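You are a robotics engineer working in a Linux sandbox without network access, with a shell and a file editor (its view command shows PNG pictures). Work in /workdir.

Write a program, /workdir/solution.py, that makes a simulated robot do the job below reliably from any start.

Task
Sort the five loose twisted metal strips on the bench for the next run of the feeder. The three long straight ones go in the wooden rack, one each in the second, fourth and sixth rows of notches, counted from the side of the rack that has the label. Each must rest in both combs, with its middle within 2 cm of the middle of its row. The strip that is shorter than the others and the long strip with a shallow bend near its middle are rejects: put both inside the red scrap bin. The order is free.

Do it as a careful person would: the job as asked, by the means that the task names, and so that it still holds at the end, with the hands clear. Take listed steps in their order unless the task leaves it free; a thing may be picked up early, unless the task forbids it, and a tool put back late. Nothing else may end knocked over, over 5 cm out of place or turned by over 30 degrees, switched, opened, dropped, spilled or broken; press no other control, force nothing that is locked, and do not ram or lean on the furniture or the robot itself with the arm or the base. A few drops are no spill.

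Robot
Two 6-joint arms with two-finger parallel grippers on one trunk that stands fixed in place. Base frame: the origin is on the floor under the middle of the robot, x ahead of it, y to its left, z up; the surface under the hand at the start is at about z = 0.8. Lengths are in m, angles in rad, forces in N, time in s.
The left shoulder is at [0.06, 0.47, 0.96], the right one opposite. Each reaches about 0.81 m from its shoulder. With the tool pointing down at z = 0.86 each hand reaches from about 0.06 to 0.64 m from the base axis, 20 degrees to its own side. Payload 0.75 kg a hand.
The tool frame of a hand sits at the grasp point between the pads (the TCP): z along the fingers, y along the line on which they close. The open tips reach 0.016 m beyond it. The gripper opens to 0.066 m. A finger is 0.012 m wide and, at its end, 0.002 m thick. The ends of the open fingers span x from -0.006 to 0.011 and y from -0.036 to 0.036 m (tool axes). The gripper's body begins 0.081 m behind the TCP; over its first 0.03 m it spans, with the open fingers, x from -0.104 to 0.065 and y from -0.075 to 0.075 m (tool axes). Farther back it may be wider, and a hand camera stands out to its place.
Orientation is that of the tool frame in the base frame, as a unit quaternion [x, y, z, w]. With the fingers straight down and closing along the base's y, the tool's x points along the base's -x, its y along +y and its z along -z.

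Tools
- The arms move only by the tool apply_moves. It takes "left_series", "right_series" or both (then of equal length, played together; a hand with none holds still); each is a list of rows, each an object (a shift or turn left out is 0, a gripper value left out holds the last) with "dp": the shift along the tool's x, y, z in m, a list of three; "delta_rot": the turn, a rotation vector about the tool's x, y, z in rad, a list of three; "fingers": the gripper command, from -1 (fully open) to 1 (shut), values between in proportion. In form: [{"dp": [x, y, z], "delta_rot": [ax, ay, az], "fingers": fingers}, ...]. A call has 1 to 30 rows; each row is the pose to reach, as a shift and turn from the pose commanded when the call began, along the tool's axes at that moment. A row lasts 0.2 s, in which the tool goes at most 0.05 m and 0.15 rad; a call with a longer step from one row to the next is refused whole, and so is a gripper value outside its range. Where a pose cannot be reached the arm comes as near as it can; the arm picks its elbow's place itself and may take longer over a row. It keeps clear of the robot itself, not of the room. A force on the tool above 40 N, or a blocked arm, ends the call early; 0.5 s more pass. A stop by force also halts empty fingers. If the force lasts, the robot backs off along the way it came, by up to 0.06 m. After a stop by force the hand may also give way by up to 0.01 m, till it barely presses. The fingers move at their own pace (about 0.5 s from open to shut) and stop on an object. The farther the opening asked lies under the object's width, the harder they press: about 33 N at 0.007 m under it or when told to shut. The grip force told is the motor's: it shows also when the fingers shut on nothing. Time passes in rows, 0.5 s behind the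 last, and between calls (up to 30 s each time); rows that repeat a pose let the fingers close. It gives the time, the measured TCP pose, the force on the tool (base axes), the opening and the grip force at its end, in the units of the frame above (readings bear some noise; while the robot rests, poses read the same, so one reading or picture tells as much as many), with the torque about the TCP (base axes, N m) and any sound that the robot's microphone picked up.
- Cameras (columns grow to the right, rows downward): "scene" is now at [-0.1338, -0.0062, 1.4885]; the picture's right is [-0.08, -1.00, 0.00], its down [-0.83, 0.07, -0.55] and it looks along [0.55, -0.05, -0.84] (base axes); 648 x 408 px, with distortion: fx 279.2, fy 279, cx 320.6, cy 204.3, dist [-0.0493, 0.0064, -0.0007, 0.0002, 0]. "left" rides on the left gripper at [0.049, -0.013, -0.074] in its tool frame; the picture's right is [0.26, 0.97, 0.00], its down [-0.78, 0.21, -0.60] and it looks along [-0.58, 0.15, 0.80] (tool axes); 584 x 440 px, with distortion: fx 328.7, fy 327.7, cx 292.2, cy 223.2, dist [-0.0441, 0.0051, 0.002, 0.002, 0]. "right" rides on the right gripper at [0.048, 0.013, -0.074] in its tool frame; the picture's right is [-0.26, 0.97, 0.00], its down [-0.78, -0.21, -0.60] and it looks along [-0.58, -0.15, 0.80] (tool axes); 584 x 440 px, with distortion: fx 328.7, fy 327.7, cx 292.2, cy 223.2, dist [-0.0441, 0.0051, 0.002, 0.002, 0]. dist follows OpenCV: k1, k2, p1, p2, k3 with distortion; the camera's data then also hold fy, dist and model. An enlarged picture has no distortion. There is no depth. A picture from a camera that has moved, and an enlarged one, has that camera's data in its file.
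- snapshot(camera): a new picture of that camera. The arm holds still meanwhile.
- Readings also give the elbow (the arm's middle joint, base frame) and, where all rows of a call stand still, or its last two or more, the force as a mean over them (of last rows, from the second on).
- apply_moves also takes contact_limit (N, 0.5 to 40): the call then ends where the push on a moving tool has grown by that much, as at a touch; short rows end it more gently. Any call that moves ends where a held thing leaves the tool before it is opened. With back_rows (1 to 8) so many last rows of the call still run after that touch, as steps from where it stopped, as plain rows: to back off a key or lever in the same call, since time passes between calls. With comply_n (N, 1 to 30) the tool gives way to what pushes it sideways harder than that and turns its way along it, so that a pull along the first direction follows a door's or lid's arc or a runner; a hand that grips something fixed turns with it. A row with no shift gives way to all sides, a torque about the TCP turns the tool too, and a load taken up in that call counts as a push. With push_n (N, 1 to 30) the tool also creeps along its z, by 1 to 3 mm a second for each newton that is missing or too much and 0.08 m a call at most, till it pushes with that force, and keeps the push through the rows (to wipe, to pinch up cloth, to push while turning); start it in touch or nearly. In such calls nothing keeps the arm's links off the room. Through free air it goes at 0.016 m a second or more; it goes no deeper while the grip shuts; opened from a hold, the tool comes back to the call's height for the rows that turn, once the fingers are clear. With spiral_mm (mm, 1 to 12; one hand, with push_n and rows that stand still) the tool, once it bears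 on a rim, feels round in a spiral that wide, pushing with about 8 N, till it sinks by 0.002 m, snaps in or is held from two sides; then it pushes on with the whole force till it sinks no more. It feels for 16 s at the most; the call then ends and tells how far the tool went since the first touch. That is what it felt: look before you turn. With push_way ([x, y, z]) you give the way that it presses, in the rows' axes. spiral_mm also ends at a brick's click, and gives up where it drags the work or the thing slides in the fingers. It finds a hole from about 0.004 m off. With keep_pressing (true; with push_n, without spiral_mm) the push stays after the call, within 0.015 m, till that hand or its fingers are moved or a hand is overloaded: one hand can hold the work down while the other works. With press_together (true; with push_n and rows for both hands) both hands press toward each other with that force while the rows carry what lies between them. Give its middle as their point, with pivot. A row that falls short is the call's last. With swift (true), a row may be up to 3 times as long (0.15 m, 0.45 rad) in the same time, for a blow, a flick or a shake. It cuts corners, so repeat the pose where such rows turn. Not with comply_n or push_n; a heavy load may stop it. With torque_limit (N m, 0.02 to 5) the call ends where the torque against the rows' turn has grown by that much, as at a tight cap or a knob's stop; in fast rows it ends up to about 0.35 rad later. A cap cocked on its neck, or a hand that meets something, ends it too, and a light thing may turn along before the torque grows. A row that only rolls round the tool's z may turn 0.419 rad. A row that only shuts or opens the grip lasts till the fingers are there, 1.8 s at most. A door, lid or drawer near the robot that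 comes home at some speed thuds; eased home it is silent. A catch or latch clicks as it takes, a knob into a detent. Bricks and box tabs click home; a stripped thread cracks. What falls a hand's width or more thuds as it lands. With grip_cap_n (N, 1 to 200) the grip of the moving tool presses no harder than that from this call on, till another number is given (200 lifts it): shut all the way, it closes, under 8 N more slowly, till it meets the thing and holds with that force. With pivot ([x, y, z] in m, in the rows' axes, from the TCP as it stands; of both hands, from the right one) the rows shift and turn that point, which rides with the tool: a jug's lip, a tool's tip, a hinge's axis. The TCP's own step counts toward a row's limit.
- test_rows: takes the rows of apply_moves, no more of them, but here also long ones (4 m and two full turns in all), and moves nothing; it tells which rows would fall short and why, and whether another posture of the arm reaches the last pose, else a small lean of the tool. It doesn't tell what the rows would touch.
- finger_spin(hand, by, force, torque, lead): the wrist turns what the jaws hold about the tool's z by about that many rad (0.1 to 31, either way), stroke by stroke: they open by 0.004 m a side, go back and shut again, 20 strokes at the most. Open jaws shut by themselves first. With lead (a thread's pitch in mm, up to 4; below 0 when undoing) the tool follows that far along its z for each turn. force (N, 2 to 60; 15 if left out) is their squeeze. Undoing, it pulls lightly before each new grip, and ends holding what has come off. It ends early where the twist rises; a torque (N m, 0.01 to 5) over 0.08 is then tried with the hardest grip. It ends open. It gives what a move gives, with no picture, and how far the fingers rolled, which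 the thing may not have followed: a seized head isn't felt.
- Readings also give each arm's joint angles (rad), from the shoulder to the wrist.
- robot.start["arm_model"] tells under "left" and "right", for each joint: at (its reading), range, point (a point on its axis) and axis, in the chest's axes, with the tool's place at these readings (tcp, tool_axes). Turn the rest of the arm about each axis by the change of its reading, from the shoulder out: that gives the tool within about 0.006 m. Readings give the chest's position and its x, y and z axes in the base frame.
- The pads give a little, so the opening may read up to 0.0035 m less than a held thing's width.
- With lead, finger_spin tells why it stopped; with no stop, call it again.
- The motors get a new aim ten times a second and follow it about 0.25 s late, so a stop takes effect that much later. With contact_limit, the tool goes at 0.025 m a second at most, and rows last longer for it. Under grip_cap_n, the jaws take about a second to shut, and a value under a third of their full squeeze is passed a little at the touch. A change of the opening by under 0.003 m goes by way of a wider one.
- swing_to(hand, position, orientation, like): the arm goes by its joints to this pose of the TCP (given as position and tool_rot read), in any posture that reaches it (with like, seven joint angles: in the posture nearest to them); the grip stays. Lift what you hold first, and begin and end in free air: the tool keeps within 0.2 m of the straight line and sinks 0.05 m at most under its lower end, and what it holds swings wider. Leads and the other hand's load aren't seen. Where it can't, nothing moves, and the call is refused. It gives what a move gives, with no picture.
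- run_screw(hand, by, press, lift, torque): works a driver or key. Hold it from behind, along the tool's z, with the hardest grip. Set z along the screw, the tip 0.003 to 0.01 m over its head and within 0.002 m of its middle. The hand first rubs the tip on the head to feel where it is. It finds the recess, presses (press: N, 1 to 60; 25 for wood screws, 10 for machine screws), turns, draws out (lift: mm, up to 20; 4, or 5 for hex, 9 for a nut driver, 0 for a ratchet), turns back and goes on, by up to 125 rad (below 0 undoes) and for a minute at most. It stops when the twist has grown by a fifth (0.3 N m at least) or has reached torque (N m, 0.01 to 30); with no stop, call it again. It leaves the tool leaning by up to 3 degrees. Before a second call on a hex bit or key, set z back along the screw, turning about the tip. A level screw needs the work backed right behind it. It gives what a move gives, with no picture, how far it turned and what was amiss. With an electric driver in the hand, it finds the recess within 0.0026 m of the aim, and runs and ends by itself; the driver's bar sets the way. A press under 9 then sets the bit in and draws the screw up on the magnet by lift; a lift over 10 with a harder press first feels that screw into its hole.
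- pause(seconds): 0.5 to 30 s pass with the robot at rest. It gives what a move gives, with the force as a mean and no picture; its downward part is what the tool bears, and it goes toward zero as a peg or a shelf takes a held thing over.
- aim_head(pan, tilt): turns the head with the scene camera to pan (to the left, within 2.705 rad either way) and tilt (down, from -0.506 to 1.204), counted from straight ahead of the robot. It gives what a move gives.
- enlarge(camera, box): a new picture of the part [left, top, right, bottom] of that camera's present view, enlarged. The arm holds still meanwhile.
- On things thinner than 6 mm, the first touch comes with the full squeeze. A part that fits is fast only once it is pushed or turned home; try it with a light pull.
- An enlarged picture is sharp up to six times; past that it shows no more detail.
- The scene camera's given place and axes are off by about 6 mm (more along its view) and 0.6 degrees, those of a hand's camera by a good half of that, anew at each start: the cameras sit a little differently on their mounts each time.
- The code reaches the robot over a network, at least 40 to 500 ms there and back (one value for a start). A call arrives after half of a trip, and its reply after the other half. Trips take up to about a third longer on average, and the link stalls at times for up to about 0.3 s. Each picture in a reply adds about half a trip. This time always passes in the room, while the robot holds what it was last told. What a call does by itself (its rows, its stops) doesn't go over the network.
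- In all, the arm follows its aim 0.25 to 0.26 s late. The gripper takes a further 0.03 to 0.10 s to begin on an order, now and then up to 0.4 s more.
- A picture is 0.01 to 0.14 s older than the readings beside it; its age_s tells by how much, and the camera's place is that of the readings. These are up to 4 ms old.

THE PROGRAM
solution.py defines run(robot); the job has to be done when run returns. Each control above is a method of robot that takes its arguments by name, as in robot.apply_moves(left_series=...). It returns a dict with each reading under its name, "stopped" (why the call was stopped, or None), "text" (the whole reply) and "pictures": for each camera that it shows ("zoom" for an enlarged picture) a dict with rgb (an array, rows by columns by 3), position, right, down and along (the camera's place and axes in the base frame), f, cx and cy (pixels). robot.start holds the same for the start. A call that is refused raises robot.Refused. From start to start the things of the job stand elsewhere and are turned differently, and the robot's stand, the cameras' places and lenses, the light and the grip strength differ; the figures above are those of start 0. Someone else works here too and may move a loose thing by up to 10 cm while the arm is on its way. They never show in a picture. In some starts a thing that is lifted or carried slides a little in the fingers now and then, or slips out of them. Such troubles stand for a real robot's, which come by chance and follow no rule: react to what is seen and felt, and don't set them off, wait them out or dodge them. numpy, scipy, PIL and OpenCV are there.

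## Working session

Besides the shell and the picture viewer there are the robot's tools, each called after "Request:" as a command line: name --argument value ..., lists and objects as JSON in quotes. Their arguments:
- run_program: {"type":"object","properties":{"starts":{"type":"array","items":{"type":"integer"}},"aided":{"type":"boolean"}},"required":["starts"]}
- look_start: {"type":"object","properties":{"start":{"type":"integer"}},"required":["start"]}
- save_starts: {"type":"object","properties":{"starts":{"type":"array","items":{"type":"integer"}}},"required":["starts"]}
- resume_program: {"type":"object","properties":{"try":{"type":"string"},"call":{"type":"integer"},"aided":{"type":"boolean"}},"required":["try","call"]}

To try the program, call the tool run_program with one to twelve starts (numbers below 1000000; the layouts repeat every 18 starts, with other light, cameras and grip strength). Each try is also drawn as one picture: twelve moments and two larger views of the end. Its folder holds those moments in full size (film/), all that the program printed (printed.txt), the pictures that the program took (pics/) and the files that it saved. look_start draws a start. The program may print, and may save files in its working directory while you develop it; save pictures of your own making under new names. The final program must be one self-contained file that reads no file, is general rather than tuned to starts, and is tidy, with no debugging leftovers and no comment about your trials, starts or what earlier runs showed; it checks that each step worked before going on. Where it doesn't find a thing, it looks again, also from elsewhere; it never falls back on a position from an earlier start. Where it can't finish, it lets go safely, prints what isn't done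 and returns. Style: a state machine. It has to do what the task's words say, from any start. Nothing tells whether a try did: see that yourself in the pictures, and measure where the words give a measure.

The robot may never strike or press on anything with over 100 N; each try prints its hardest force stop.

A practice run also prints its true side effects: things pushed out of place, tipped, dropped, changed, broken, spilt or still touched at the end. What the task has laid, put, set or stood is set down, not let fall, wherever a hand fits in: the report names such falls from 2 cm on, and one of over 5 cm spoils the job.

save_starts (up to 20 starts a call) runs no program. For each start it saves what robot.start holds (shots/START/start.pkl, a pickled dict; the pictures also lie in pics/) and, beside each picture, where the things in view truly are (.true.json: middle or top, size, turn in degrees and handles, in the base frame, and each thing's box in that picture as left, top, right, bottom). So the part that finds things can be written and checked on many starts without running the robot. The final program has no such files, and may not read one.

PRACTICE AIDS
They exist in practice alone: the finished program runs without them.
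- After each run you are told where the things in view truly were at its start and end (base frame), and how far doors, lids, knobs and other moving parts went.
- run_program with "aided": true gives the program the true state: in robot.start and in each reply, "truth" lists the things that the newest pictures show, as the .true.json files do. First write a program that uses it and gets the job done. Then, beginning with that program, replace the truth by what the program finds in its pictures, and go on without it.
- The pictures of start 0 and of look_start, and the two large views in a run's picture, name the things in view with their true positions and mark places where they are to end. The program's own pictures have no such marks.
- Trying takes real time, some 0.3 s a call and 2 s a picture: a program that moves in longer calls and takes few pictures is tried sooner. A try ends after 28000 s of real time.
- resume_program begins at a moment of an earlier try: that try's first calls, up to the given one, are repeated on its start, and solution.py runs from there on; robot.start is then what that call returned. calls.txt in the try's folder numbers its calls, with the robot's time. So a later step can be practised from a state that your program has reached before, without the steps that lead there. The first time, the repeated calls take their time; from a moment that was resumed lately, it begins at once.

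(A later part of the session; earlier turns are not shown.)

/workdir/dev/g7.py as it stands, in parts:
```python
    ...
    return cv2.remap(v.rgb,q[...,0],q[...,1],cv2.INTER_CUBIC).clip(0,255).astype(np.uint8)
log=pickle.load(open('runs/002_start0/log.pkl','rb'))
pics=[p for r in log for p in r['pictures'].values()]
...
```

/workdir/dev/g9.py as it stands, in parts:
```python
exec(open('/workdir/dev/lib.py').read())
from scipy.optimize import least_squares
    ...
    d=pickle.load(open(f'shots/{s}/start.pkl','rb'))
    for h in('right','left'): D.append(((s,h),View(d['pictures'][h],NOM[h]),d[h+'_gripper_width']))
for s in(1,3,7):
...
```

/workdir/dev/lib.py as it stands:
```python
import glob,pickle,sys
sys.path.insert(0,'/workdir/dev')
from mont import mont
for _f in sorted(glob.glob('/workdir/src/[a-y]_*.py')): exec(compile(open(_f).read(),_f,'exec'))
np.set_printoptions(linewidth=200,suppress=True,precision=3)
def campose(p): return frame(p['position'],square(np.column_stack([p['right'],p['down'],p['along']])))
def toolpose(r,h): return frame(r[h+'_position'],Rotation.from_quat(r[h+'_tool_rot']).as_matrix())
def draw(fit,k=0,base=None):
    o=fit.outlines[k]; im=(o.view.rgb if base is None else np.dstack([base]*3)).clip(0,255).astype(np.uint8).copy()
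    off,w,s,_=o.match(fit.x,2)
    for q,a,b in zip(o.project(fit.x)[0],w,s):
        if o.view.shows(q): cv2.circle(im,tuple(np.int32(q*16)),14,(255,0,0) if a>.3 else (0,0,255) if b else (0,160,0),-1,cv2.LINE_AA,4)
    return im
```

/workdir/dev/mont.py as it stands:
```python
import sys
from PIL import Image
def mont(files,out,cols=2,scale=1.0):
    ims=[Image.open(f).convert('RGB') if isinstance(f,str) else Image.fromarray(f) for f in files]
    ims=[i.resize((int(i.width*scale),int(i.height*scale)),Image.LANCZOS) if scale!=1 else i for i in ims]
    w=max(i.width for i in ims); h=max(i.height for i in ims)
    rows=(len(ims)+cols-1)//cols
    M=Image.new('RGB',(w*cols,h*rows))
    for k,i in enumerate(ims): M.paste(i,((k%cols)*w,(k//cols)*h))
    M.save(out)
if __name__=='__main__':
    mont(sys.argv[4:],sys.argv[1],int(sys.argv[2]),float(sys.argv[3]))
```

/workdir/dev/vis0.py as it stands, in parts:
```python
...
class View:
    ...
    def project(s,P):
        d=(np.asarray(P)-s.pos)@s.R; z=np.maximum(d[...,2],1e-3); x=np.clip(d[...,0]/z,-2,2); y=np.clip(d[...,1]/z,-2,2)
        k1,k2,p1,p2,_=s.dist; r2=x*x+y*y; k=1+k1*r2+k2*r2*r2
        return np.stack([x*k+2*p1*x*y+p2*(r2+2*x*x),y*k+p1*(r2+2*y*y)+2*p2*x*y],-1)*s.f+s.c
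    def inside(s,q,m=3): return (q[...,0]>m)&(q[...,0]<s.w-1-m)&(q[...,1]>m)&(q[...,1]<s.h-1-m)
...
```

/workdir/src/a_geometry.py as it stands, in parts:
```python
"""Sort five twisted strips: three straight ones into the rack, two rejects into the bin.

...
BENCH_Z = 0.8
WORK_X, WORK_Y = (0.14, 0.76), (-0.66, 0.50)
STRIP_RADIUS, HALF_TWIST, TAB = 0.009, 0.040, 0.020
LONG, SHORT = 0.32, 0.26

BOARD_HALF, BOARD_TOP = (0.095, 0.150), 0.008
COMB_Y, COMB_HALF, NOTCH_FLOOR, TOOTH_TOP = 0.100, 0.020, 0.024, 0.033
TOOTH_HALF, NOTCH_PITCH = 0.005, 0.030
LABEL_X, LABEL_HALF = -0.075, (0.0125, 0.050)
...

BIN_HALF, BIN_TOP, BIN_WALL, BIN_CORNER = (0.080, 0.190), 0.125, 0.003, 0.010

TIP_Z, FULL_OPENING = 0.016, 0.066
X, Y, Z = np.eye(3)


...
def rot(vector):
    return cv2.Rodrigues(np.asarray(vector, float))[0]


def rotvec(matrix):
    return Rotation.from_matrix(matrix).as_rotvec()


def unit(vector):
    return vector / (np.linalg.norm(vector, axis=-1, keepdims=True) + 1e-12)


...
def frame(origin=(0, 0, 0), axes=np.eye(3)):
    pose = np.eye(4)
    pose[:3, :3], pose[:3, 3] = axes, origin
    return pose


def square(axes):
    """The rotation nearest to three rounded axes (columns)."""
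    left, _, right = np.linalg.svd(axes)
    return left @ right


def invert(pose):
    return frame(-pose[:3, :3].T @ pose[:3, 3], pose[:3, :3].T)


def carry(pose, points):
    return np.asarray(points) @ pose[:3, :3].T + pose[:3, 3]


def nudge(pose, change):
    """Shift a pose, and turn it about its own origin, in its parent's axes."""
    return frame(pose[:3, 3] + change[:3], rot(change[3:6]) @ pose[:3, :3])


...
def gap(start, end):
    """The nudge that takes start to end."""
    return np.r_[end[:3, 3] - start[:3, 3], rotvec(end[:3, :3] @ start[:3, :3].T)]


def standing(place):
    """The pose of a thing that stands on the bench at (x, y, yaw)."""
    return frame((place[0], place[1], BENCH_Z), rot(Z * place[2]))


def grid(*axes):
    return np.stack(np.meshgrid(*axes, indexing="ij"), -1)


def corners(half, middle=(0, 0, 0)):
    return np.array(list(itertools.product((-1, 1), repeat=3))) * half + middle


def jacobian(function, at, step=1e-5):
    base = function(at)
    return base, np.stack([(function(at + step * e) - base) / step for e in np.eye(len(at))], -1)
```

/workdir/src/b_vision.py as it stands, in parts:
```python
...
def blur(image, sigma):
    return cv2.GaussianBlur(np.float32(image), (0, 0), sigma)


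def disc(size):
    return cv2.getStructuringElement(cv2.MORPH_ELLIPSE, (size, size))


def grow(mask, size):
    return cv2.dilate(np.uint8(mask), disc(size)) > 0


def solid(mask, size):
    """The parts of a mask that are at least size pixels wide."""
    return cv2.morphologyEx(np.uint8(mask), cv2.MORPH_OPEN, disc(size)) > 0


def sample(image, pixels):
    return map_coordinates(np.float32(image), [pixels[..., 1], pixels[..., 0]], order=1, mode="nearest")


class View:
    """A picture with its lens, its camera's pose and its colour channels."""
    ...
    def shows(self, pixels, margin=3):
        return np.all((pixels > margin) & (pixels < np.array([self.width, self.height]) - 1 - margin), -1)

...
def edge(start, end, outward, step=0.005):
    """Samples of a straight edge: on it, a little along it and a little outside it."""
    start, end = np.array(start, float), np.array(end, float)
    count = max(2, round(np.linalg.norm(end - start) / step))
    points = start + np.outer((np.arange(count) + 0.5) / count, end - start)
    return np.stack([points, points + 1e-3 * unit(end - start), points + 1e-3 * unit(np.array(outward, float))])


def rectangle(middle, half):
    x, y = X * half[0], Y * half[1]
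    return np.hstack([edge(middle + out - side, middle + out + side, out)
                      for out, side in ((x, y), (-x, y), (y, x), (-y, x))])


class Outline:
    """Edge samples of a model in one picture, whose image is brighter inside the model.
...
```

View /workdir/pics/a.png

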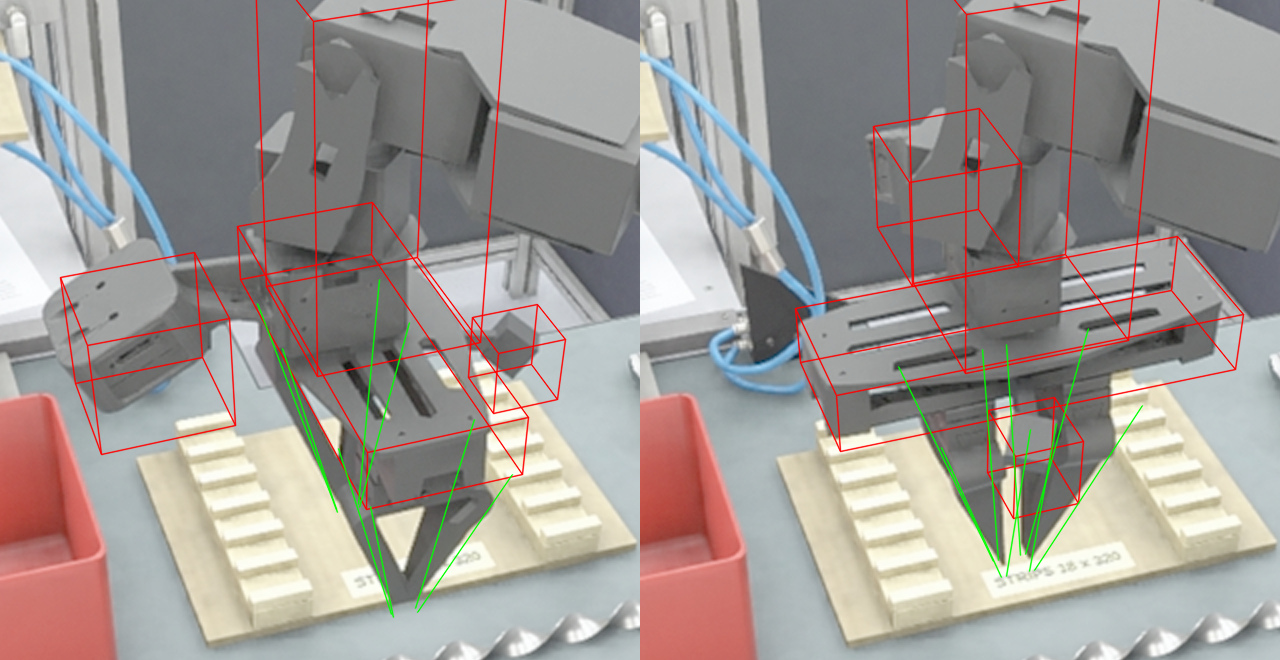

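```bash
cd /workdir; cat > src/c_models.py <<'EOF'

# ---------------------------------------------------------------- rack, bin and gripper

def hidden(points, eye, boxes):
    """Which points have one of the boxes, given as (middle, half size), between them and the eye."""
    ray = (eye - points)[:, None]
    ray = np.where(np.abs(ray) < 1e-9, 1e-9, ray)
    near = (boxes[:, 0] - boxes[:, 1] - points[:, None]) / ray
    far = (boxes[:, 0] + boxes[:, 1] - points[:, None]) / ray
    enter, leave = np.minimum(near, far).max(2), np.maximum(near, far).min(2)
    return ((leave > enter) & (leave > 0.005)).any(1)


def box_distance(points, middle, half):
    beyond = np.abs(points - middle) - half
    return np.linalg.norm(np.maximum(beyond, 0), axis=-1) + np.minimum(beyond.max(-1), 0)


class Fixture:
    """A thing of known shape that stands on the bench at place = (x, y, yaw)."""

    def __init__(self, place):
        self.place = np.array(place, float)

    @property
    def pose(self):
        return standing(self.place)

    def local(self, points):
        return carry(invert(self.pose), points)

    def outline(self, view):
        """The outline as a function of a nudge to the camera."""
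        edges = carry(self.pose, self.edges(self.local(view.pose[:3, 3])))
        edges = edges[:, view.shows(view.pixels(edges[0]), -60)]
        return Outline(view, *self.contrast(view), lambda x: view.pixels(edges, nudge(view.pose, x)))


class Rack(Fixture):
    """Rows run along its y; they are counted from the label, which is at its -x side."""

    TEETH = [np.array([NOTCH_PITCH * k, y, TOOTH_TOP]) for y in (-COMB_Y, COMB_Y) for k in range(-3, 4)]
    BOXES = np.array(
        [((0, y, NOTCH_FLOOR / 2), (BOARD_HALF[0], COMB_HALF, NOTCH_FLOOR / 2)) for y in (-COMB_Y, COMB_Y)]
        + [(top * [1, 1, 0.5], (TOOTH_HALF, COMB_HALF, TOOTH_TOP / 2)) for top in TEETH])
    EDGES = np.hstack([rectangle(Z * BOARD_TOP, BOARD_HALF), rectangle(X * LABEL_X + Z * BOARD_TOP, LABEL_HALF)]
                      + [rectangle(top, (TOOTH_HALF, COMB_HALF)) for top in TEETH])
    CORNERS = corners((*BOARD_HALF, TOOTH_TOP / 2), Z * TOOTH_TOP / 2)

    def edges(self, eye):
        return self.EDGES[:, ~hidden(self.EDGES[0], eye, self.BOXES)]

    @staticmethod
    def contrast(view):
        return view.light / 60, grow(view.dark | view.red, 7) | ~grow(view.wood, 9)

    def distance(self, points):
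        local = self.local(points)
        board = box_distance(local, 0, (*BOARD_HALF, BOARD_TOP))
        local[..., 1] = np.abs(local[..., 1])
        return np.minimum(board, box_distance(local, Y * COMB_Y, (BOARD_HALF[0], COMB_HALF, TOOTH_TOP)))

    @staticmethod
    def seat(row):
        """The middle of a strip that rests in a row, in the rack's axes."""
        return np.array([(row - 3.5) * NOTCH_PITCH, 0, NOTCH_FLOOR + STRIP_RADIUS])

    @classmethod
    def find(cls, view):
        """The wooden patch of the board's size, turned so that its label has the print."""
        points = bench_grid(BENCH_Z + 0.015, 0.004)
        pixels = view.pixels(points)
        mask = np.uint8((sample(view.wood, pixels) > 0.5) & view.shows(pixels))
        mask = solid(cv2.morphologyEx(mask, cv2.MORPH_CLOSE, disc(5)), 9)
        count, labels = cv2.connectedComponents(np.uint8(mask))
        for label in range(1, count):
            middle, sides, degrees = cv2.minAreaRect(np.float32(points[labels == label][:, :2]))
            if np.all(np.abs(np.sort(sides) - 2 * np.array(BOARD_HALF)) < 0.06):
                yaw = np.radians(degrees) + (np.pi / 2 if sides[0] > sides[1] else 0)
                return cls((*middle, yaw))
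        return None

    def print_share(self, view, side):
        """How much of the place for a label, at this side of the board, is printed on."""
        patch = grid(np.linspace(-0.005, 0.005, 9), np.linspace(-0.04, 0.04, 70), [BOARD_TOP])
        light = sample(view.light, view.pixels(carry(self.pose, patch - X * side * LABEL_X)))
        return np.abs(np.diff(light, axis=1)).mean()


class Bin(Fixture):
    """An open box, long along its y."""

    CORNERS = corners((*BIN_HALF, BIN_TOP / 2), Z * BIN_TOP / 2)

    @staticmethod
    def edges(eye):
        """The silhouette: the rims of far walls, the feet of near walls and the corners between them."""
        half = np.array([*BIN_HALF, 0])
        walls = [(X, Y), (Y, -X), (-X, -Y), (-Y, X)]
        facing = [(eye - out * half) @ out > 0 for out, _ in walls]
        parts = []
        for k, (out, side) in enumerate(walls):
            span = side * (half - 1.5 * BIN_CORNER)
            if facing[k]:
                foot = out * (half - BIN_FOOT) + Z * BIN_FOOT
                normal = unit(np.cross(side, eye - foot))
                normal *= np.sign(normal @ (out - Z))
                middle = foot + BIN_FOOT * normal
            else:
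                normal, middle = out + Z * 0.1, out * half + Z * BIN_TOP
                normal = unit(np.cross(side, eye - middle))
                normal *= np.sign(normal @ (out + Z))
            parts.append(edge(middle - span, middle + span, normal, 0.006))
            if facing[k] != facing[(k + 1) % 4]:
                axis = (out + side) * (half - BIN_CORNER)
                normal = unit(np.cross(Z, eye - axis))
                normal *= np.sign(normal @ (out + side))
                line = axis + BIN_CORNER * normal
                parts.append(edge(line + Z * 0.015, line + Z * (BIN_TOP - 0.008), normal, 0.006))
        return np.hstack(parts)

    @staticmethod
    def contrast(view):
        excess = blur(view.rgb[..., 0] - view.rgb[..., 1], 0.7)
        return np.clip(excess / 60, -1, 1.6), grow(view.dark | solid(view.wood, 5), 7)

    def wall_distance(self, points):
        """Distance from the middle of the nearest wall, seen from above; below zero inside."""
        half = np.array(BIN_HALF) - BIN_CORNER
        return box_distance(self.local(points)[..., :2], 0, half) - BIN_CORNER + BIN_WALL / 2

    def distance(self, points):
        above = np.maximum(points[..., 2] - BENCH_Z - BIN_TOP, 0)
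        return np.hypot(np.maximum(np.abs(self.wall_distance(points)) - BIN_WALL / 2, 0), above)

    @classmethod
    def find(cls, view):
        """The place whose silhouette best covers the largest red patch."""
        count, labels, stats, _ = cv2.connectedComponentsWithStats(np.uint8(solid(view.red, 5)))
        if count < 2:
            return None
        patch = labels == 1 + np.argmax(stats[1:, cv2.CC_STAT_AREA])
        target = np.float32(cv2.convexHull(cv2.findNonZero(np.uint8(patch))))
        points = bench_grid(BENCH_Z + BIN_TOP / 2, 0.01)
        under = points[sample(patch, view.pixels(points)) > 0.5]
        if not len(under):
            return None

        def overlap(place):
            hull = cv2.convexHull(np.float32(view.pixels(carry(standing(place), cls.CORNERS))))
            common = cv2.intersectConvexConvex(hull, target)[0]
            return common / (cv2.contourArea(hull) + cv2.contourArea(target) - common)

        place = max((np.r_[under.mean(0)[:2], yaw] for yaw in np.arange(-1.6, 1.6, 0.1)), key=overlap)
        for step in (0.016, 0.008, 0.004, 0.002):
            place = max(place + grid(*[np.arange(-2, 3)] * 3).reshape(-1, 3) * step * [1, 1, 4], key=overlap)
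        return cls(place) if overlap(place) > 0.75 else None


def bench_grid(height, step, xs=WORK_X, ys=WORK_Y):
    return grid(np.arange(*xs, step), np.arange(*ys, step), [height])[:, :, 0]


def finger_point(side, opening, depth, front, outer):
    """A point on one of a finger's four long edges, depth behind its tip, in the tool's axes."""
    x = 0.0099 + 0.187 * depth if front else -0.0002 - 0.349 * depth
    y = opening / 2 + (0.479 if outer else 0.088) * depth
    return np.array([x, side * y, TIP_Z - depth])


def fingertip_edges(opening):
    """The fingertips' silhouette as the hand's camera sees it."""
    parts = []
    for side in (-1, 1):
        def at(depth, front, outer):
            return finger_point(side, opening, depth, front, outer)
        parts += [edge(at(0, True, False) - X * 0.001, at(0, False, False) + X * 0.001, (0, -side, 1), 0.001),
                  edge(at(0.002, False, False), at(0.03, False, False), (-1, -side, 0), 0.002),
                  edge(at(0.002, True, True), at(0.025, True, True), (1, 0.3 * side, 1), 0.0015)]
    return np.hstack(parts)


def finger_points(side, opening):
    """Points that span a finger, in the tool's axes."""
    points = np.array([finger_point(side, opening, depth, front, outer) + Y * side * 0.002 * outer
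                       for depth in (0, 0.005, 0.01, 0.02, 0.03, 0.045, 0.06, 0.075, 0.09)
                       for front in (False, True) for outer in (False, True)])
    return np.clip(points, (-0.03, -opening / 2 - 0.03, -1), (0.03, opening / 2 + 0.03, 1))


def box_points(low, high):
    axes = [np.linspace(a, b, int(np.ceil((b - a) / 0.012)) + 1) for a, b in zip(low, high)]
    points = grid(*axes).reshape(-1, 3)
    return points[(np.isclose(points, low) | np.isclose(points, high)).sum(1) >= 2]


# The gripper's body in the tool's axes: rail, rail's middle, bracket, camera and wrist.
BODY_PARTS = [box_points(low, high) for low, high in (
    ((-0.024, -0.075, -0.106), (0.024, 0.075, -0.081)),
    ((-0.036, -0.035, -0.106), (0.036, 0.035, -0.081)),
    ((-0.112, -0.023, -0.136), (-0.036, 0.023, -0.090)),
    ((0.040, -0.025, -0.097), (0.066, 0.025, -0.068)),
    ((-0.032, -0.032, -0.230), (0.032, 0.032, -0.106)))]
BODY = np.vstack(BODY_PARTS)

EOF
cat > src/d_strips.py <<'EOF'

# ---------------------------------------------------------------- strips

class Strip:
    """A twisted tape along the x of its pose, with a flat tab at one end and maybe a kink toward its y."""

    def __init__(self, pose, length=LONG, kink=0.0, phase=0.0, tab=1):
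        self.pose, self.length, self.kink, self.phase, self.tab = pose, length, kink, phase, tab

    @property
    def middle(self):
        return self.pose[:3, 3]

    @property
    def kind(self):
        return "short" if self.length == SHORT else "bent" if abs(self.kink) > 0.005 else "straight"

    def at(self, pose):
        return Strip(pose, self.length, self.kink, self.phase, self.tab)

    def changed(self, x):
        """x: shift along its y and z, turn about its y and z, change of phase and of kink."""
        pose = self.pose @ frame((0, x[0], x[1]), rot((0, x[2], x[3])))
        return Strip(pose, self.length, self.kink + x[5], self.phase + x[4], self.tab)

    def slid(self, way, length, tab):
        """The same twist, with the ends elsewhere."""
        pose = self.pose @ frame(X * way)
        return Strip(pose, length, self.kink, self.phase + TWIST * way, tab)

    def stations(self, step=0.008, spare=0.0):
        half = self.length / 2 - spare
        return np.linspace(-half, half, round(2 * half / step) + 1)

    def axis(self, s=None):
        s = self.stations() if s is None else np.asarray(s, float)
        aside = self.kink * (0.5 - np.abs(s) / (self.length / 2))
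        return carry(self.pose, s[..., None] * X + aside[..., None] * Y)

    def across(self, s):
        """The direction of the tape's width."""
        twisted = self.tab * np.minimum(self.tab * np.asarray(s), self.length / 2 - TAB)
        angle = (self.phase + TWIST * twisted)[..., None]
        return (np.cos(angle) * Y + np.sin(angle) * Z) @ self.pose[:3, :3].T

    def rims(self, s):
        """Edge samples on both edges of the tape."""
        here, ahead = self.axis(s), self.axis(s + 1e-3)
        across, across_ahead = self.across(s), self.across(s + 1e-3)
        return np.hstack([np.stack([here + side * across * STRIP_RADIUS, ahead + side * across_ahead * STRIP_RADIUS,
                                    here + side * across * (STRIP_RADIUS + 1e-3)]) for side in (-1, 1)])

    def distance(self, points):
        axis = self.axis(self.stations(0.004))
        return np.linalg.norm(points[..., None, :] - axis, axis=-1).min(-1) - STRIP_RADIUS

    def coverage(self, view, s):
        """Per station: how much of the tape's face is metal in the picture, and how much of it is in sight."""
        axis, across = self.axis(s), self.across(s) * STRIP_RADIUS
        face = view.pixels(axis[:, None] + np.linspace(-0.7, 0.7, 5)[:, None] * across[:, None])
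        along = view.pixels(self.axis(s + 0.001)) - view.pixels(axis)
        wide = face[:, -1] - face[:, 0]
        area = np.abs(along[:, 0] * wide[:, 1] - along[:, 1] * wide[:, 0]) + (along ** 2).sum(1)
        seen = area[:, None] * view.shows(face) * (sample(view.covered, face) < 0.5)
        return (sample(view.metal, face) * seen).sum(1), seen.sum(1)

    def evidence(self, views):
        """Metal where the tape should be counts for it, anything else against it."""
        parts = [self.coverage(view, self.stations(0.002)) for view in views]
        return sum((metal - 0.4 * seen).sum() for metal, seen in parts)

    def filled(self, views):
        parts = [self.coverage(view, self.stations(0.002)) for view in views]
        return sum(metal.sum() for metal, _ in parts) / (sum(seen.sum() for _, seen in parts) + 1e-9)

    def fitted(self, views, spread, guesses=1500):
        """This strip moved onto its edges in the pictures, and the fit. spread: deviations for changed()."""
        s = self.stations(0.003, TAB + 0.005)
        outlines = []
        for view in views:
            on, along, out = view.pixels(self.rims(s))
            if view.shows(on).any():
                outlines.append(Outline(view, view.metal, np.zeros_like(view.covered),
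                                        lambda x, view=view: view.pixels(self.changed(x).rims(s))))
        if not outlines:
            return self, None
        fit = Fit(outlines, np.diag(np.square(spread)), guesses, tries=2, slack=1.2)
        return self.changed(fit.x), fit

    def with_ends(self, views, lengths, reach):
        """This strip slid along itself, and given one of the lengths, to where the metal is."""
        return max((self.slid(way, length, tab) for way in np.arange(-reach, reach + 1e-6, 0.002)
                    for length in lengths for tab in (-1, 1)), key=lambda strip: strip.evidence(views))

    def with_phase(self, views):
        return max((self.changed([0, 0, 0, 0, turn, 0]) for turn in np.arange(0, np.pi, 0.15)),
                   key=lambda strip: strip.evidence(views))


def lying(start, end):
    """The pose whose x runs from start to end, with its y level."""
    along = unit(end - start)
    aside = unit(np.cross(Z, along))
    return frame((start + end) / 2, np.column_stack([along, aside, np.cross(along, aside)]))


def bead_chains(views, points, allowed):
    """Rows of evenly spaced metal blobs, as a twisted tape shows them, on a level grid of points."""
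    step = np.linalg.norm(points[1, 0] - points[0, 0])
    metal, count = np.zeros(points.shape[:2]), np.zeros(points.shape[:2])
    for view in views:
        pixels = view.pixels(points)
        seen = view.shows(pixels) & (sample(view.covered, pixels) < 0.5) & allowed
        metal += sample(view.metal, pixels) * seen
        count += seen
    metal /= np.maximum(count, 1)
    blobs = blur(metal, 0.005 / step) - blur(metal, 0.011 / step)
    tops = (blobs >= cv2.dilate(blobs, disc(round(0.022 / step) | 1))) & (blobs > 0.1)
    beads, strength = points[tops], blobs[tops]

    def extended(chain):
        while True:
            stride = (beads[chain[-1]] - beads[chain[max(-3, -len(chain))]]) / min(2, len(chain) - 1)
            miss = np.linalg.norm(beads - beads[chain[-1]] - stride, axis=1)
            if miss.min() > 0.010 or miss.argmin() in chain or len(chain) == 8:
                return chain
            chain = chain + [miss.argmin()]

    apart = np.linalg.norm(beads[:, None] - beads, axis=2) / HALF_TWIST
    chains = [extended(extended([a, b])[::-1]) for a, b in np.argwhere(np.triu((apart > 0.8) & (apart < 1.35)))]
    found, used = [], set()
    for chain in sorted(chains, key=lambda chain: -strength[chain].sum()):
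        if len(chain) >= 4 and len(used & set(chain)) <= 1:
            found.append(beads[chain])
            used.update(chain)
    return found

EOF
cat > src/e_arm.py <<'EOF'

# ---------------------------------------------------------------- arms

class Blocked(Exception):
    """A move was stopped, or there is no way to make it."""


class Arm:
    """One arm: its true kinematics, and moves that make up for the friction in its joints.

    errors holds the joints' zero errors (6), a nudge to the arm's foot (6) and a
    nudge to the camera on its mount (6).
    """

    ERROR_SPREAD = np.r_[[0.03] * 3, [0.06] * 3, 0.008, 0.008, 0.004, [0.003] * 3, [0.005] * 3, [0.006] * 3]
    LAG = np.radians([[-0.15, -1.8, -0.5, -0.2, -0.3, -0.25], [0.15, 0.4, 0.5, 0.2, 0.3, 0.25]])

    def __init__(self, robot, hand):
        self.robot, self.hand = robot, hand
        model = robot.start["arm_model"][hand]
        chest = np.array(robot.start["chest position"])
        self.used = np.linalg.norm(model["axis"], axis=1) > 0.5
        self.home = np.array(model["at"])[self.used]
        self.limits = np.array(model["range"])[self.used]
        self.pivots = np.array(model["point"])[self.used] + chest
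        self.axes = unit(np.array(model["axis"])[self.used])
        self.shoulder = self.pivots[1]
        self.home_tool = frame(model["tcp"] + chest, square(np.array(model["tool_axes"]).T))
        self.mount = invert(self.home_tool) @ camera_pose(robot.start["pictures"][hand])
        self.errors = np.zeros(18)
        self.lag = self.LAG.copy()
        self.heading = np.zeros(6, int)
        self.command = None
        self.read(robot.start)

    def read(self, reply):
        self.reply = reply
        self.q = np.array(reply[self.hand + "_joint angles"])[self.used]
        self.opening = reply[self.hand + "_gripper_width"]

    def chain(self, q):
        """By the arm's model alone: the tool's pose and the joints' axes and pivots."""
        turn, shift, axes, pivots = np.eye(3), np.zeros(3), [], []
        for axis, pivot, angle in zip(self.axes, self.pivots, q - self.home):
            axes.append(turn @ axis)
            pivots.append(turn @ pivot + shift)
            turn = turn @ rot(axis * angle)
            shift = pivots[-1] - turn @ pivot
        return frame(shift, turn) @ self.home_tool, np.array(axes), np.array(pivots)

    def foot(self, errors):
        return nudge(frame(self.shoulder), errors[6:12]) @ frame(-self.shoulder)

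    def tool(self, q=None, errors=None):
        errors = self.errors if errors is None else errors
        return self.foot(errors) @ self.chain((self.q if q is None else q) + errors[:6])[0]

    def camera(self, q=None, errors=None):
        errors = self.errors if errors is None else errors
        return self.tool(q, errors) @ nudge(self.mount, errors[12:])

    def solve(self, pose, seed=None):
        """The motor angles, near the seed, that truly put the tool at a pose; None if there are none."""
        goal = invert(self.foot(self.errors)) @ pose
        q = (self.q if seed is None else seed).copy()
        weights = np.array([1, 1, 1, 0.2, 0.2, 0.2])
        for _ in range(30):
            tool, axes, pivots = self.chain(q + self.errors[:6])
            miss = gap(tool, goal) * weights
            if np.linalg.norm(miss) < 2e-5:
                return q
            slopes = np.vstack([np.cross(axes, tool[:3, 3] - pivots).T, axes.T]) * weights[:, None]
            step = slopes.T @ np.linalg.solve(slopes @ slopes.T + 1e-5 * np.eye(6), miss)
            q = np.clip(q + step / max(1, np.abs(step).max() / 0.5), self.limits[:, 0] + 0.04, self.limits[:, 1] - 0.04)
        return None

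    def stretch(self, pose):
        """How far the wrist is from the shoulder with the tool at a pose."""
        return np.linalg.norm(carry(pose, -Z * WRIST_LENGTH) - self.shoulder)

    def posture(self, pose):
        """The motor angles for a pose with the elbow up, the wrist bent down and room to spare; else None."""
        if not 0.14 < self.stretch(pose) < MAX_STRETCH:
            return None
        turn = np.arctan2(*(carry(pose, -Z * WRIST_LENGTH) - self.shoulder)[1::-1])
        seed = np.array([turn * self.axes[0, 2], 0.5, 1.2, 0, 1.3, 0])
        tool, axes, _ = self.chain(seed)
        across = pose[:3, 0] - axes[5] * (pose[:3, 0] @ axes[5])
        seed[5] = np.clip(np.arctan2(np.cross(tool[:3, 0], across) @ axes[5], tool[:3, 0] @ across), -2.9, 2.9)
        q = self.solve(pose, seed)
        spare = q is not None and np.all((q > self.limits[:, 0] + 0.1) & (q < self.limits[:, 1] - 0.1))
        return q if spare and q[4] > 0.3 and abs(q[3]) < 1.4 else None

    def straight(self, start, pose):
        """Motor angles along the straight way from the angles start to a pose; None if there is none."""
        begin = self.tool(start)
        change = gap(begin, pose)
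        count = int(max(np.linalg.norm(change[:3]) / 0.02, np.linalg.norm(change[3:]) / 0.12)) + 1
        path = [start]
        for k in range(1, count + 1):
            q = self.solve(nudge(begin, change * k / count), path[-1])
            if q is None or np.abs(q - path[-1]).max() > 0.5:
                return None
            path.append(q)
        return path

    def drive(self, q):
        """The pose to command so that the joints, going the way they go, come to rest at q."""
        return self.chain(q + self.lag[self.heading, range(6)] * self.load(q))[0]

    def load(self, q):
        """The shoulder's friction grows with the reach."""
        reach = np.linalg.norm((self.chain(q)[2][4] - self.shoulder)[:2])
        return np.array([1, (0.17 + reach) / 0.6, 1, 1, 1, 1])

    def anchor(self):
        """Command a known pose, since rows count from the last command."""
        self.heading = np.array([1, 0, 1, 1, 1, 1])
        pose = self.drive(self.q)
        self.read(self.robot.swing_to(hand=self.hand, position=pose[:3, 3].tolist(),
                                      orientation=Rotation.from_matrix(pose[:3, :3]).as_quat().tolist(),
                                      like=self.reply[self.hand + "_joint angles"]))
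        self.command = pose

    def play(self, poses, **grip):
        """Command a series of poses, one to a row, with rows put in where a step is too long."""
        series = [self.command]
        for pose in poses:
            begin = series[-1]
            change = gap(begin, pose)
            count = int(max(np.linalg.norm(change[:3]) / 0.045, np.linalg.norm(change[3:]) / 0.14)) + 1
            series += [nudge(begin, change * k / count) for k in range(1, count + 1)]
        for first in range(1, len(series), 22):
            local = [invert(self.command) @ pose for pose in series[first:first + 22]]
            rows = [{"dp": pose[:3, 3].tolist(), "delta_rot": rotvec(pose[:3, :3]).tolist(), **grip} for pose in local]
            self.read(self.robot.apply_moves(**{self.hand + "_series": rows}))
            self.command = self.command @ local[-1]
            if self.reply["stopped"]:
                self.command = None
                raise Blocked(f"the {self.hand} arm stopped: {self.reply['stopped']}")

    def follow(self, path, speed=0.03, learn=True):
        """Go along a path of motor angles, at up to speed metres a row, easing in and out."""
        if self.command is None:
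            self.anchor()
        path = np.array(path)
        steps = np.array([gap(a, b) for a, b in itertools.pairwise(self.tool(q) for q in path)])
        lengths = np.maximum(np.linalg.norm(steps[:, :3], axis=1), 0.25 * np.linalg.norm(steps[:, 3:], axis=1))
        gone = np.r_[0, np.cumsum(lengths + 1e-9)]
        marks = [gone[-1]]
        while marks[0] > 0:
            room = min(marks[0], gone[-1] - marks[0])
            marks.insert(0, max(0, marks[0] - min(speed, 0.003 + 0.9 * room)))
        stops = np.column_stack([np.interp(marks, gone, angles) for angles in path.T])
        poses, turned_at, driven = [], stops[0], np.zeros(6, bool)
        for q in stops[1:]:
            moving = np.abs(q - turned_at) > 0.001
            self.heading = np.where(moving, q > turned_at, self.heading)
            turned_at, driven = np.where(moving, q, turned_at), driven | moving
            poses.append(self.drive(q))
        self.play(poses + poses[-1:])
        if learn:
            short = np.clip((path[-1] - self.q) / self.load(self.q), -0.01, 0.01) * driven
            self.lag[self.heading, range(6)] += 0.8 * short
            self.lag = np.clip(self.lag, self.LAG - 0.02, self.LAG + 0.02)

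    def move(self, pose, speed=0.012, learn=True):
        path = self.straight(self.q, pose)
        if path is None:
            raise Blocked(f"the {self.hand} arm cannot reach a pose")
        self.follow(path, speed, learn)

    def miss(self, pose):
        """How far the tool, or a point a hand's length from it, is from where a pose has it."""
        change = gap(self.tool(), pose)
        return np.linalg.norm(change[:3]) + 0.1 * np.linalg.norm(change[3:])

    def settle(self, pose, tolerance=0.0015):
        for _ in range(6):
            if self.miss(pose) < tolerance:
                return
            self.move(pose)

    def grip(self, opening):
        if self.command is None:
            self.anchor()
        self.play([self.command] * 4, fingers=float(np.clip(1 - 2 * opening / FULL_OPENING, -1, 1)))


def camera_pose(picture):
    return frame(picture["position"], square(np.column_stack([picture["right"], picture["down"], picture["along"]])))

EOF
cat > src/f_calibration.py <<'EOF'

# ---------------------------------------------------------------- calibration

class Head:
    """The scene camera, with a nudge to its stated pose as its errors."""

    ERROR_SPREAD = np.r_[[0.008] * 3, [0.011] * 3]
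    hand = "scene"

    def __init__(self, picture):
        self.stated, self.errors, self.q = camera_pose(picture), np.zeros(6), None

    def camera(self, q=None, errors=None):
        return nudge(self.stated, self.errors if errors is None else errors)


class Calibration:
    """Solves together for the errors of the arms and cameras and for the places of rack and bin.

    Each observation is a function of some of these unknowns that should be zero,
    with the information that weighs it.
    """

    READING_NOISE = np.diag(np.r_[[0.0005] * 3, [0.0015] * 3] ** 2)

    def __init__(self):
        self.blocks, self.observations = {}, []
        self.values, self.first, self.spread = np.zeros(0), np.zeros(0), np.zeros(0)
        self.covariance = np.zeros((0, 0))

    def add(self, thing):
        values, spread = ((thing.place, (0.02, 0.02, 0.07)) if isinstance(thing, Fixture)
                          else (thing.errors, thing.ERROR_SPREAD))
        self.blocks[thing] = np.arange(len(values)) + len(self.values)
        self.values, self.first = np.r_[self.values, values], np.r_[self.first, values]
        self.spread = np.r_[self.spread, spread]
        self.covariance = np.pad(self.covariance, (0, len(values)))
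        self.covariance[self.blocks[thing], self.blocks[thing]] = np.square(spread)

    def relation(self, viewer, fixture, seen_from):
        """The unknowns involved, and by how much they put the camera off seen_from, a pose in the fixture's axes."""
        q, axes = viewer.q, fixture.pose

        def miss(values):
            return gap(axes @ seen_from, axes @ invert(standing(values[-3:])) @ viewer.camera(q, values[:-3]))

        return np.r_[self.blocks[viewer], self.blocks[fixture]], miss

    def look(self, viewer, view, fixture):
        """Fit a fixture in a picture, as far from its expected place as the present doubts allow."""
        index, miss = self.relation(viewer, fixture, invert(fixture.pose) @ view.pose)
        slopes = jacobian(miss, self.values[index])[1]
        doubt = slopes @ self.covariance[np.ix_(index, index)] @ slopes.T + 4 * self.READING_NOISE
        outline = fixture.outline(view)
        return Fit([outline], doubt, guesses=5000) if outline.project(np.zeros(6)).shape[1] > 30 else None

    def learn(self, viewer, view, fixture, fit):
        """Take in where a fit saw a fixture."""
        information = fit.information / 4
        if viewer.q is not None:
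            information = information @ np.linalg.inv(np.eye(6) + self.READING_NOISE @ information)
        seen_from = invert(fixture.pose) @ nudge(view.pose, fit.x)
        self.observations.append((*self.relation(viewer, fixture, seen_from), information))
        self.solve()
        view.pose = viewer.camera()

    def learn_mount(self, arm, fit):
        """Take in where a fit of the fingertips has the camera on its mount."""
        information = fit.information / 4
        information = information @ np.linalg.inv(np.eye(6) + self.READING_NOISE @ information)
        self.observations.append((self.blocks[arm][12:], lambda values: values - fit.x, information))
        self.solve()

    def solve(self):
        for _ in range(3):
            normal = np.diag(self.spread ** -2.0)
            pull = normal @ (self.first - self.values)
            for index, miss, information in self.observations:
                off, slopes = jacobian(miss, self.values[index])
                fresh = miss is self.observations[-1][1]
                trust = information / (1 if fresh else 1 + off @ information @ off / 30)
                normal[np.ix_(index, index)] += slopes.T @ trust @ slopes
                pull[index] -= slopes.T @ trust @ off
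            self.covariance = np.linalg.inv(normal)
            step = self.covariance @ pull
            self.values = self.values + step
            if np.abs(step).max() < 0.002:
                break
        for thing, index in self.blocks.items():
            if isinstance(thing, Fixture):
                thing.place = self.values[index]
            else:
                thing.errors = self.values[index]

EOF
python3 - <<'EOF'
p='/workdir/src/a_geometry.py'; s=open(p).read()
s=s.replace("LONG, SHORT = 0.32, 0.26\n","LONG, SHORT = 0.32, 0.26\nTWIST = np.pi / HALF_TWIST\n")
s=s.replace("BIN_HALF, BIN_TOP, BIN_WALL, BIN_CORNER = (0.080, 0.190), 0.125, 0.003, 0.010\n","BIN_HALF, BIN_TOP, BIN_WALL = (0.080, 0.190), 0.125, 0.003\nBIN_CORNER, BIN_FOOT = 0.010, 0.006\n")
s=s.replace("TIP_Z, FULL_OPENING = 0.016, 0.066\n","TIP_Z, FULL_OPENING = 0.016, 0.066\nWRIST_LENGTH, MAX_STRETCH = 0.200, 0.580\n")
open(p,'w').write(s)
EOF
cat > dev/t1.py <<'EOF'
exec(open('/workdir/dev/lib.py').read())
import time
log=pickle.load(open('runs/002_start0/log.pkl','rb'))
pics=[p for r in log for p in r['pictures'].values()]
p=pics[1]; v=View(p,campose(p))
P=bench_grid(0.8,0.01,(0.2,0.45),(-0.5,0.3)); q=v.pixels(P)
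tint=[np.median(sample(v.tint[...,k],q[v.shows(q)])) for k in(0,1)]; print(tint)
v=View(p,campose(p),tint)
r=Rack.find(v); b=Bin.find(v); print(r.place,b.place)
H=Head(p); C=Calibration(); [C.add(t) for t in(H,r,b)]
out=[]
for t in(r,b):
    t0=time.time(); f=C.look(H,v,t); C.learn(H,v,t,f); print(f.support,f.in_sight,time.time()-t0); out.append(draw(f))
print(r.place,b.place,H.errors,r.print_share(v,-1),r.print_share(v,1))
v.covered|=v.dark
P=bench_grid(0.809,0.002); ch=bead_chains([v],P,True); print([len(c) for c in ch])
for TWIST in(np.pi/.04,-np.pi/.04):
  im=None
  for c in ch:
    t0=time.time()
    s=Strip(lying(c[0],c[-1]),SHORT).with_phase([v]); s,f=s.fitted([v],[.004,.001,.003,.02,.3,.008]); s=s.with_ends([v],(SHORT,LONG),0.04);  s,f=s.fitted([v],[.002,.001,.003,.01,.2,.005])
    print(s.kind,s.middle,round(s.kink,4),s.tab,round(f.share,2),round(s.filled([v]),2),s.across(np.array(s.tab*.15)),round(time.time()-t0,2))
    im=draw(f,0,v.metal*200) if im is None else np.where((draw(f,0,v.metal*200).std(2)>5)[...,None],draw(f,0,v.metal*200),im)
  out.append(im)
mont(out,'pics/a.png',2)
EOF
python3 dev/t1.py
```

```text
[np.float32(-0.10443491), np.float32(-0.0046768654)]
[ 0.572 -0.334  0.   ] [0.539 0.068 0.18 ]
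466.9006500622063 507 0.5226595401763916
179.52512639833895 194 0.24759626388549805
[ 0.56  -0.332 -0.004] [0.529 0.067 0.18 ] [ 0.004 -0.    -0.01   0.002  0.001  0.001] 5.9786334 1.0679979
[8, 8, 8, 8, 6, 5, 7, 5, 6, 6, 6, 5, 4]
bent [0.355 0.021 0.809] 0.0118 1 0.75 0.79 [-0.522  0.022 -0.853] 0.6
straight [ 0.211 -0.352  0.809] 0.0004 1 0.6 0.71 [ 1.    -0.01  -0.021] 0.59
straight [ 0.327 -0.386  0.809] -0.0 1 0.66 0.68 [ 0.955 -0.009  0.298] 0.34
straight [ 0.433 -0.376  0.809] 0.0006 1 0.71 0.71 [ 0.9   -0.009  0.436] 0.39
short [0.243 0.11  0.809] 0.0002 -1 0.68 0.7 [ 0.51  -0.056 -0.858] 0.42
straight [0.741 0.259 0.809] 0.0023 1 0.23 0.45 [0.85  0.109 0.515] 0.44
bent [0.637 0.304 0.81 ] -0.007 1 0.24 0.38 [-0.106  0.587  0.803] 0.34
short [ 0.732 -0.147  0.809] 0.0008 -1 0.23 0.45 [-0.143  0.838 -0.527] 0.57
short [ 0.674 -0.44   0.808] 0.0033 1 0.14 0.3 [-0.006 -0.43  -0.903] 0.44
straight [0.181 0.027 0.809] -0.002 -1 0.25 0.78 [ 0.985 -0.003 -0.174] 0.34
straight [ 0.18  -0.386  0.809] 0.001 -1 0.26 0.75 [-0.724  0.005 -0.69 ] 0.33
straight [0.181 0.126 0.809] -0.0047 -1 0.24 0.78 [ 0.969 -0.011 -0.246] 0.35
straight [ 0.179 -0.265  0.809] 0.0027 -1 0.26 0.8 [-0.993 -0.002  0.115] 0.42
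bent [0.354 0.021 0.809] 0.0109 1 0.74 0.79 [ 0.972 -0.033  0.232] 0.36
straight [ 0.212 -0.362  0.809] 0.0002 -1 0.62 0.71 [ 0.99  -0.005  0.138] 0.38
straight [ 0.327 -0.396  0.81 ] -0.0003 -1 0.68 0.69 [ 0.979 -0.006  0.203] 0.36
straight [ 0.434 -0.386  0.81 ] 0.0004 -1 0.67 0.73 [ 0.961 -0.004  0.276] 0.36
short [0.24  0.09  0.809] -0.0002 1 0.7 0.71 [ 0.434 -0.047 -0.9  ] 0.35
short [0.753 0.19  0.809] -0.0049 -1 0.3 0.42 [0.338 0.052 0.94 ] 0.38
short [0.624 0.314 0.809] -0.0038 -1 0.23 0.21 [ 0.06  -0.302  0.951] 0.35
short [ 0.731 -0.137  0.809] -0.0015 -1 0.22 0.47 [ 0.159 -0.913  0.377] 0.34
short [ 0.674 -0.444  0.809] -0.0044 1 0.13 0.32 [0.006 0.137 0.991] 0.41
straight [0.181 0.027 0.809] -0.0015 -1 0.25 0.78 [-0.543 -0.002 -0.84 ] 0.49
straight [ 0.179 -0.324  0.809] 0.0015 1 0.25 0.78 [ 0.494 -0.003  0.869] 0.39
straight [0.18  0.126 0.809] -0.0019 -1 0.24 0.79 [-0.445  0.002 -0.896] 0.35
straight [ 0.18  -0.269  0.809] 0.0033 -1 0.26 0.79 [ 0.801 -0.001  0.599] 0.38
```

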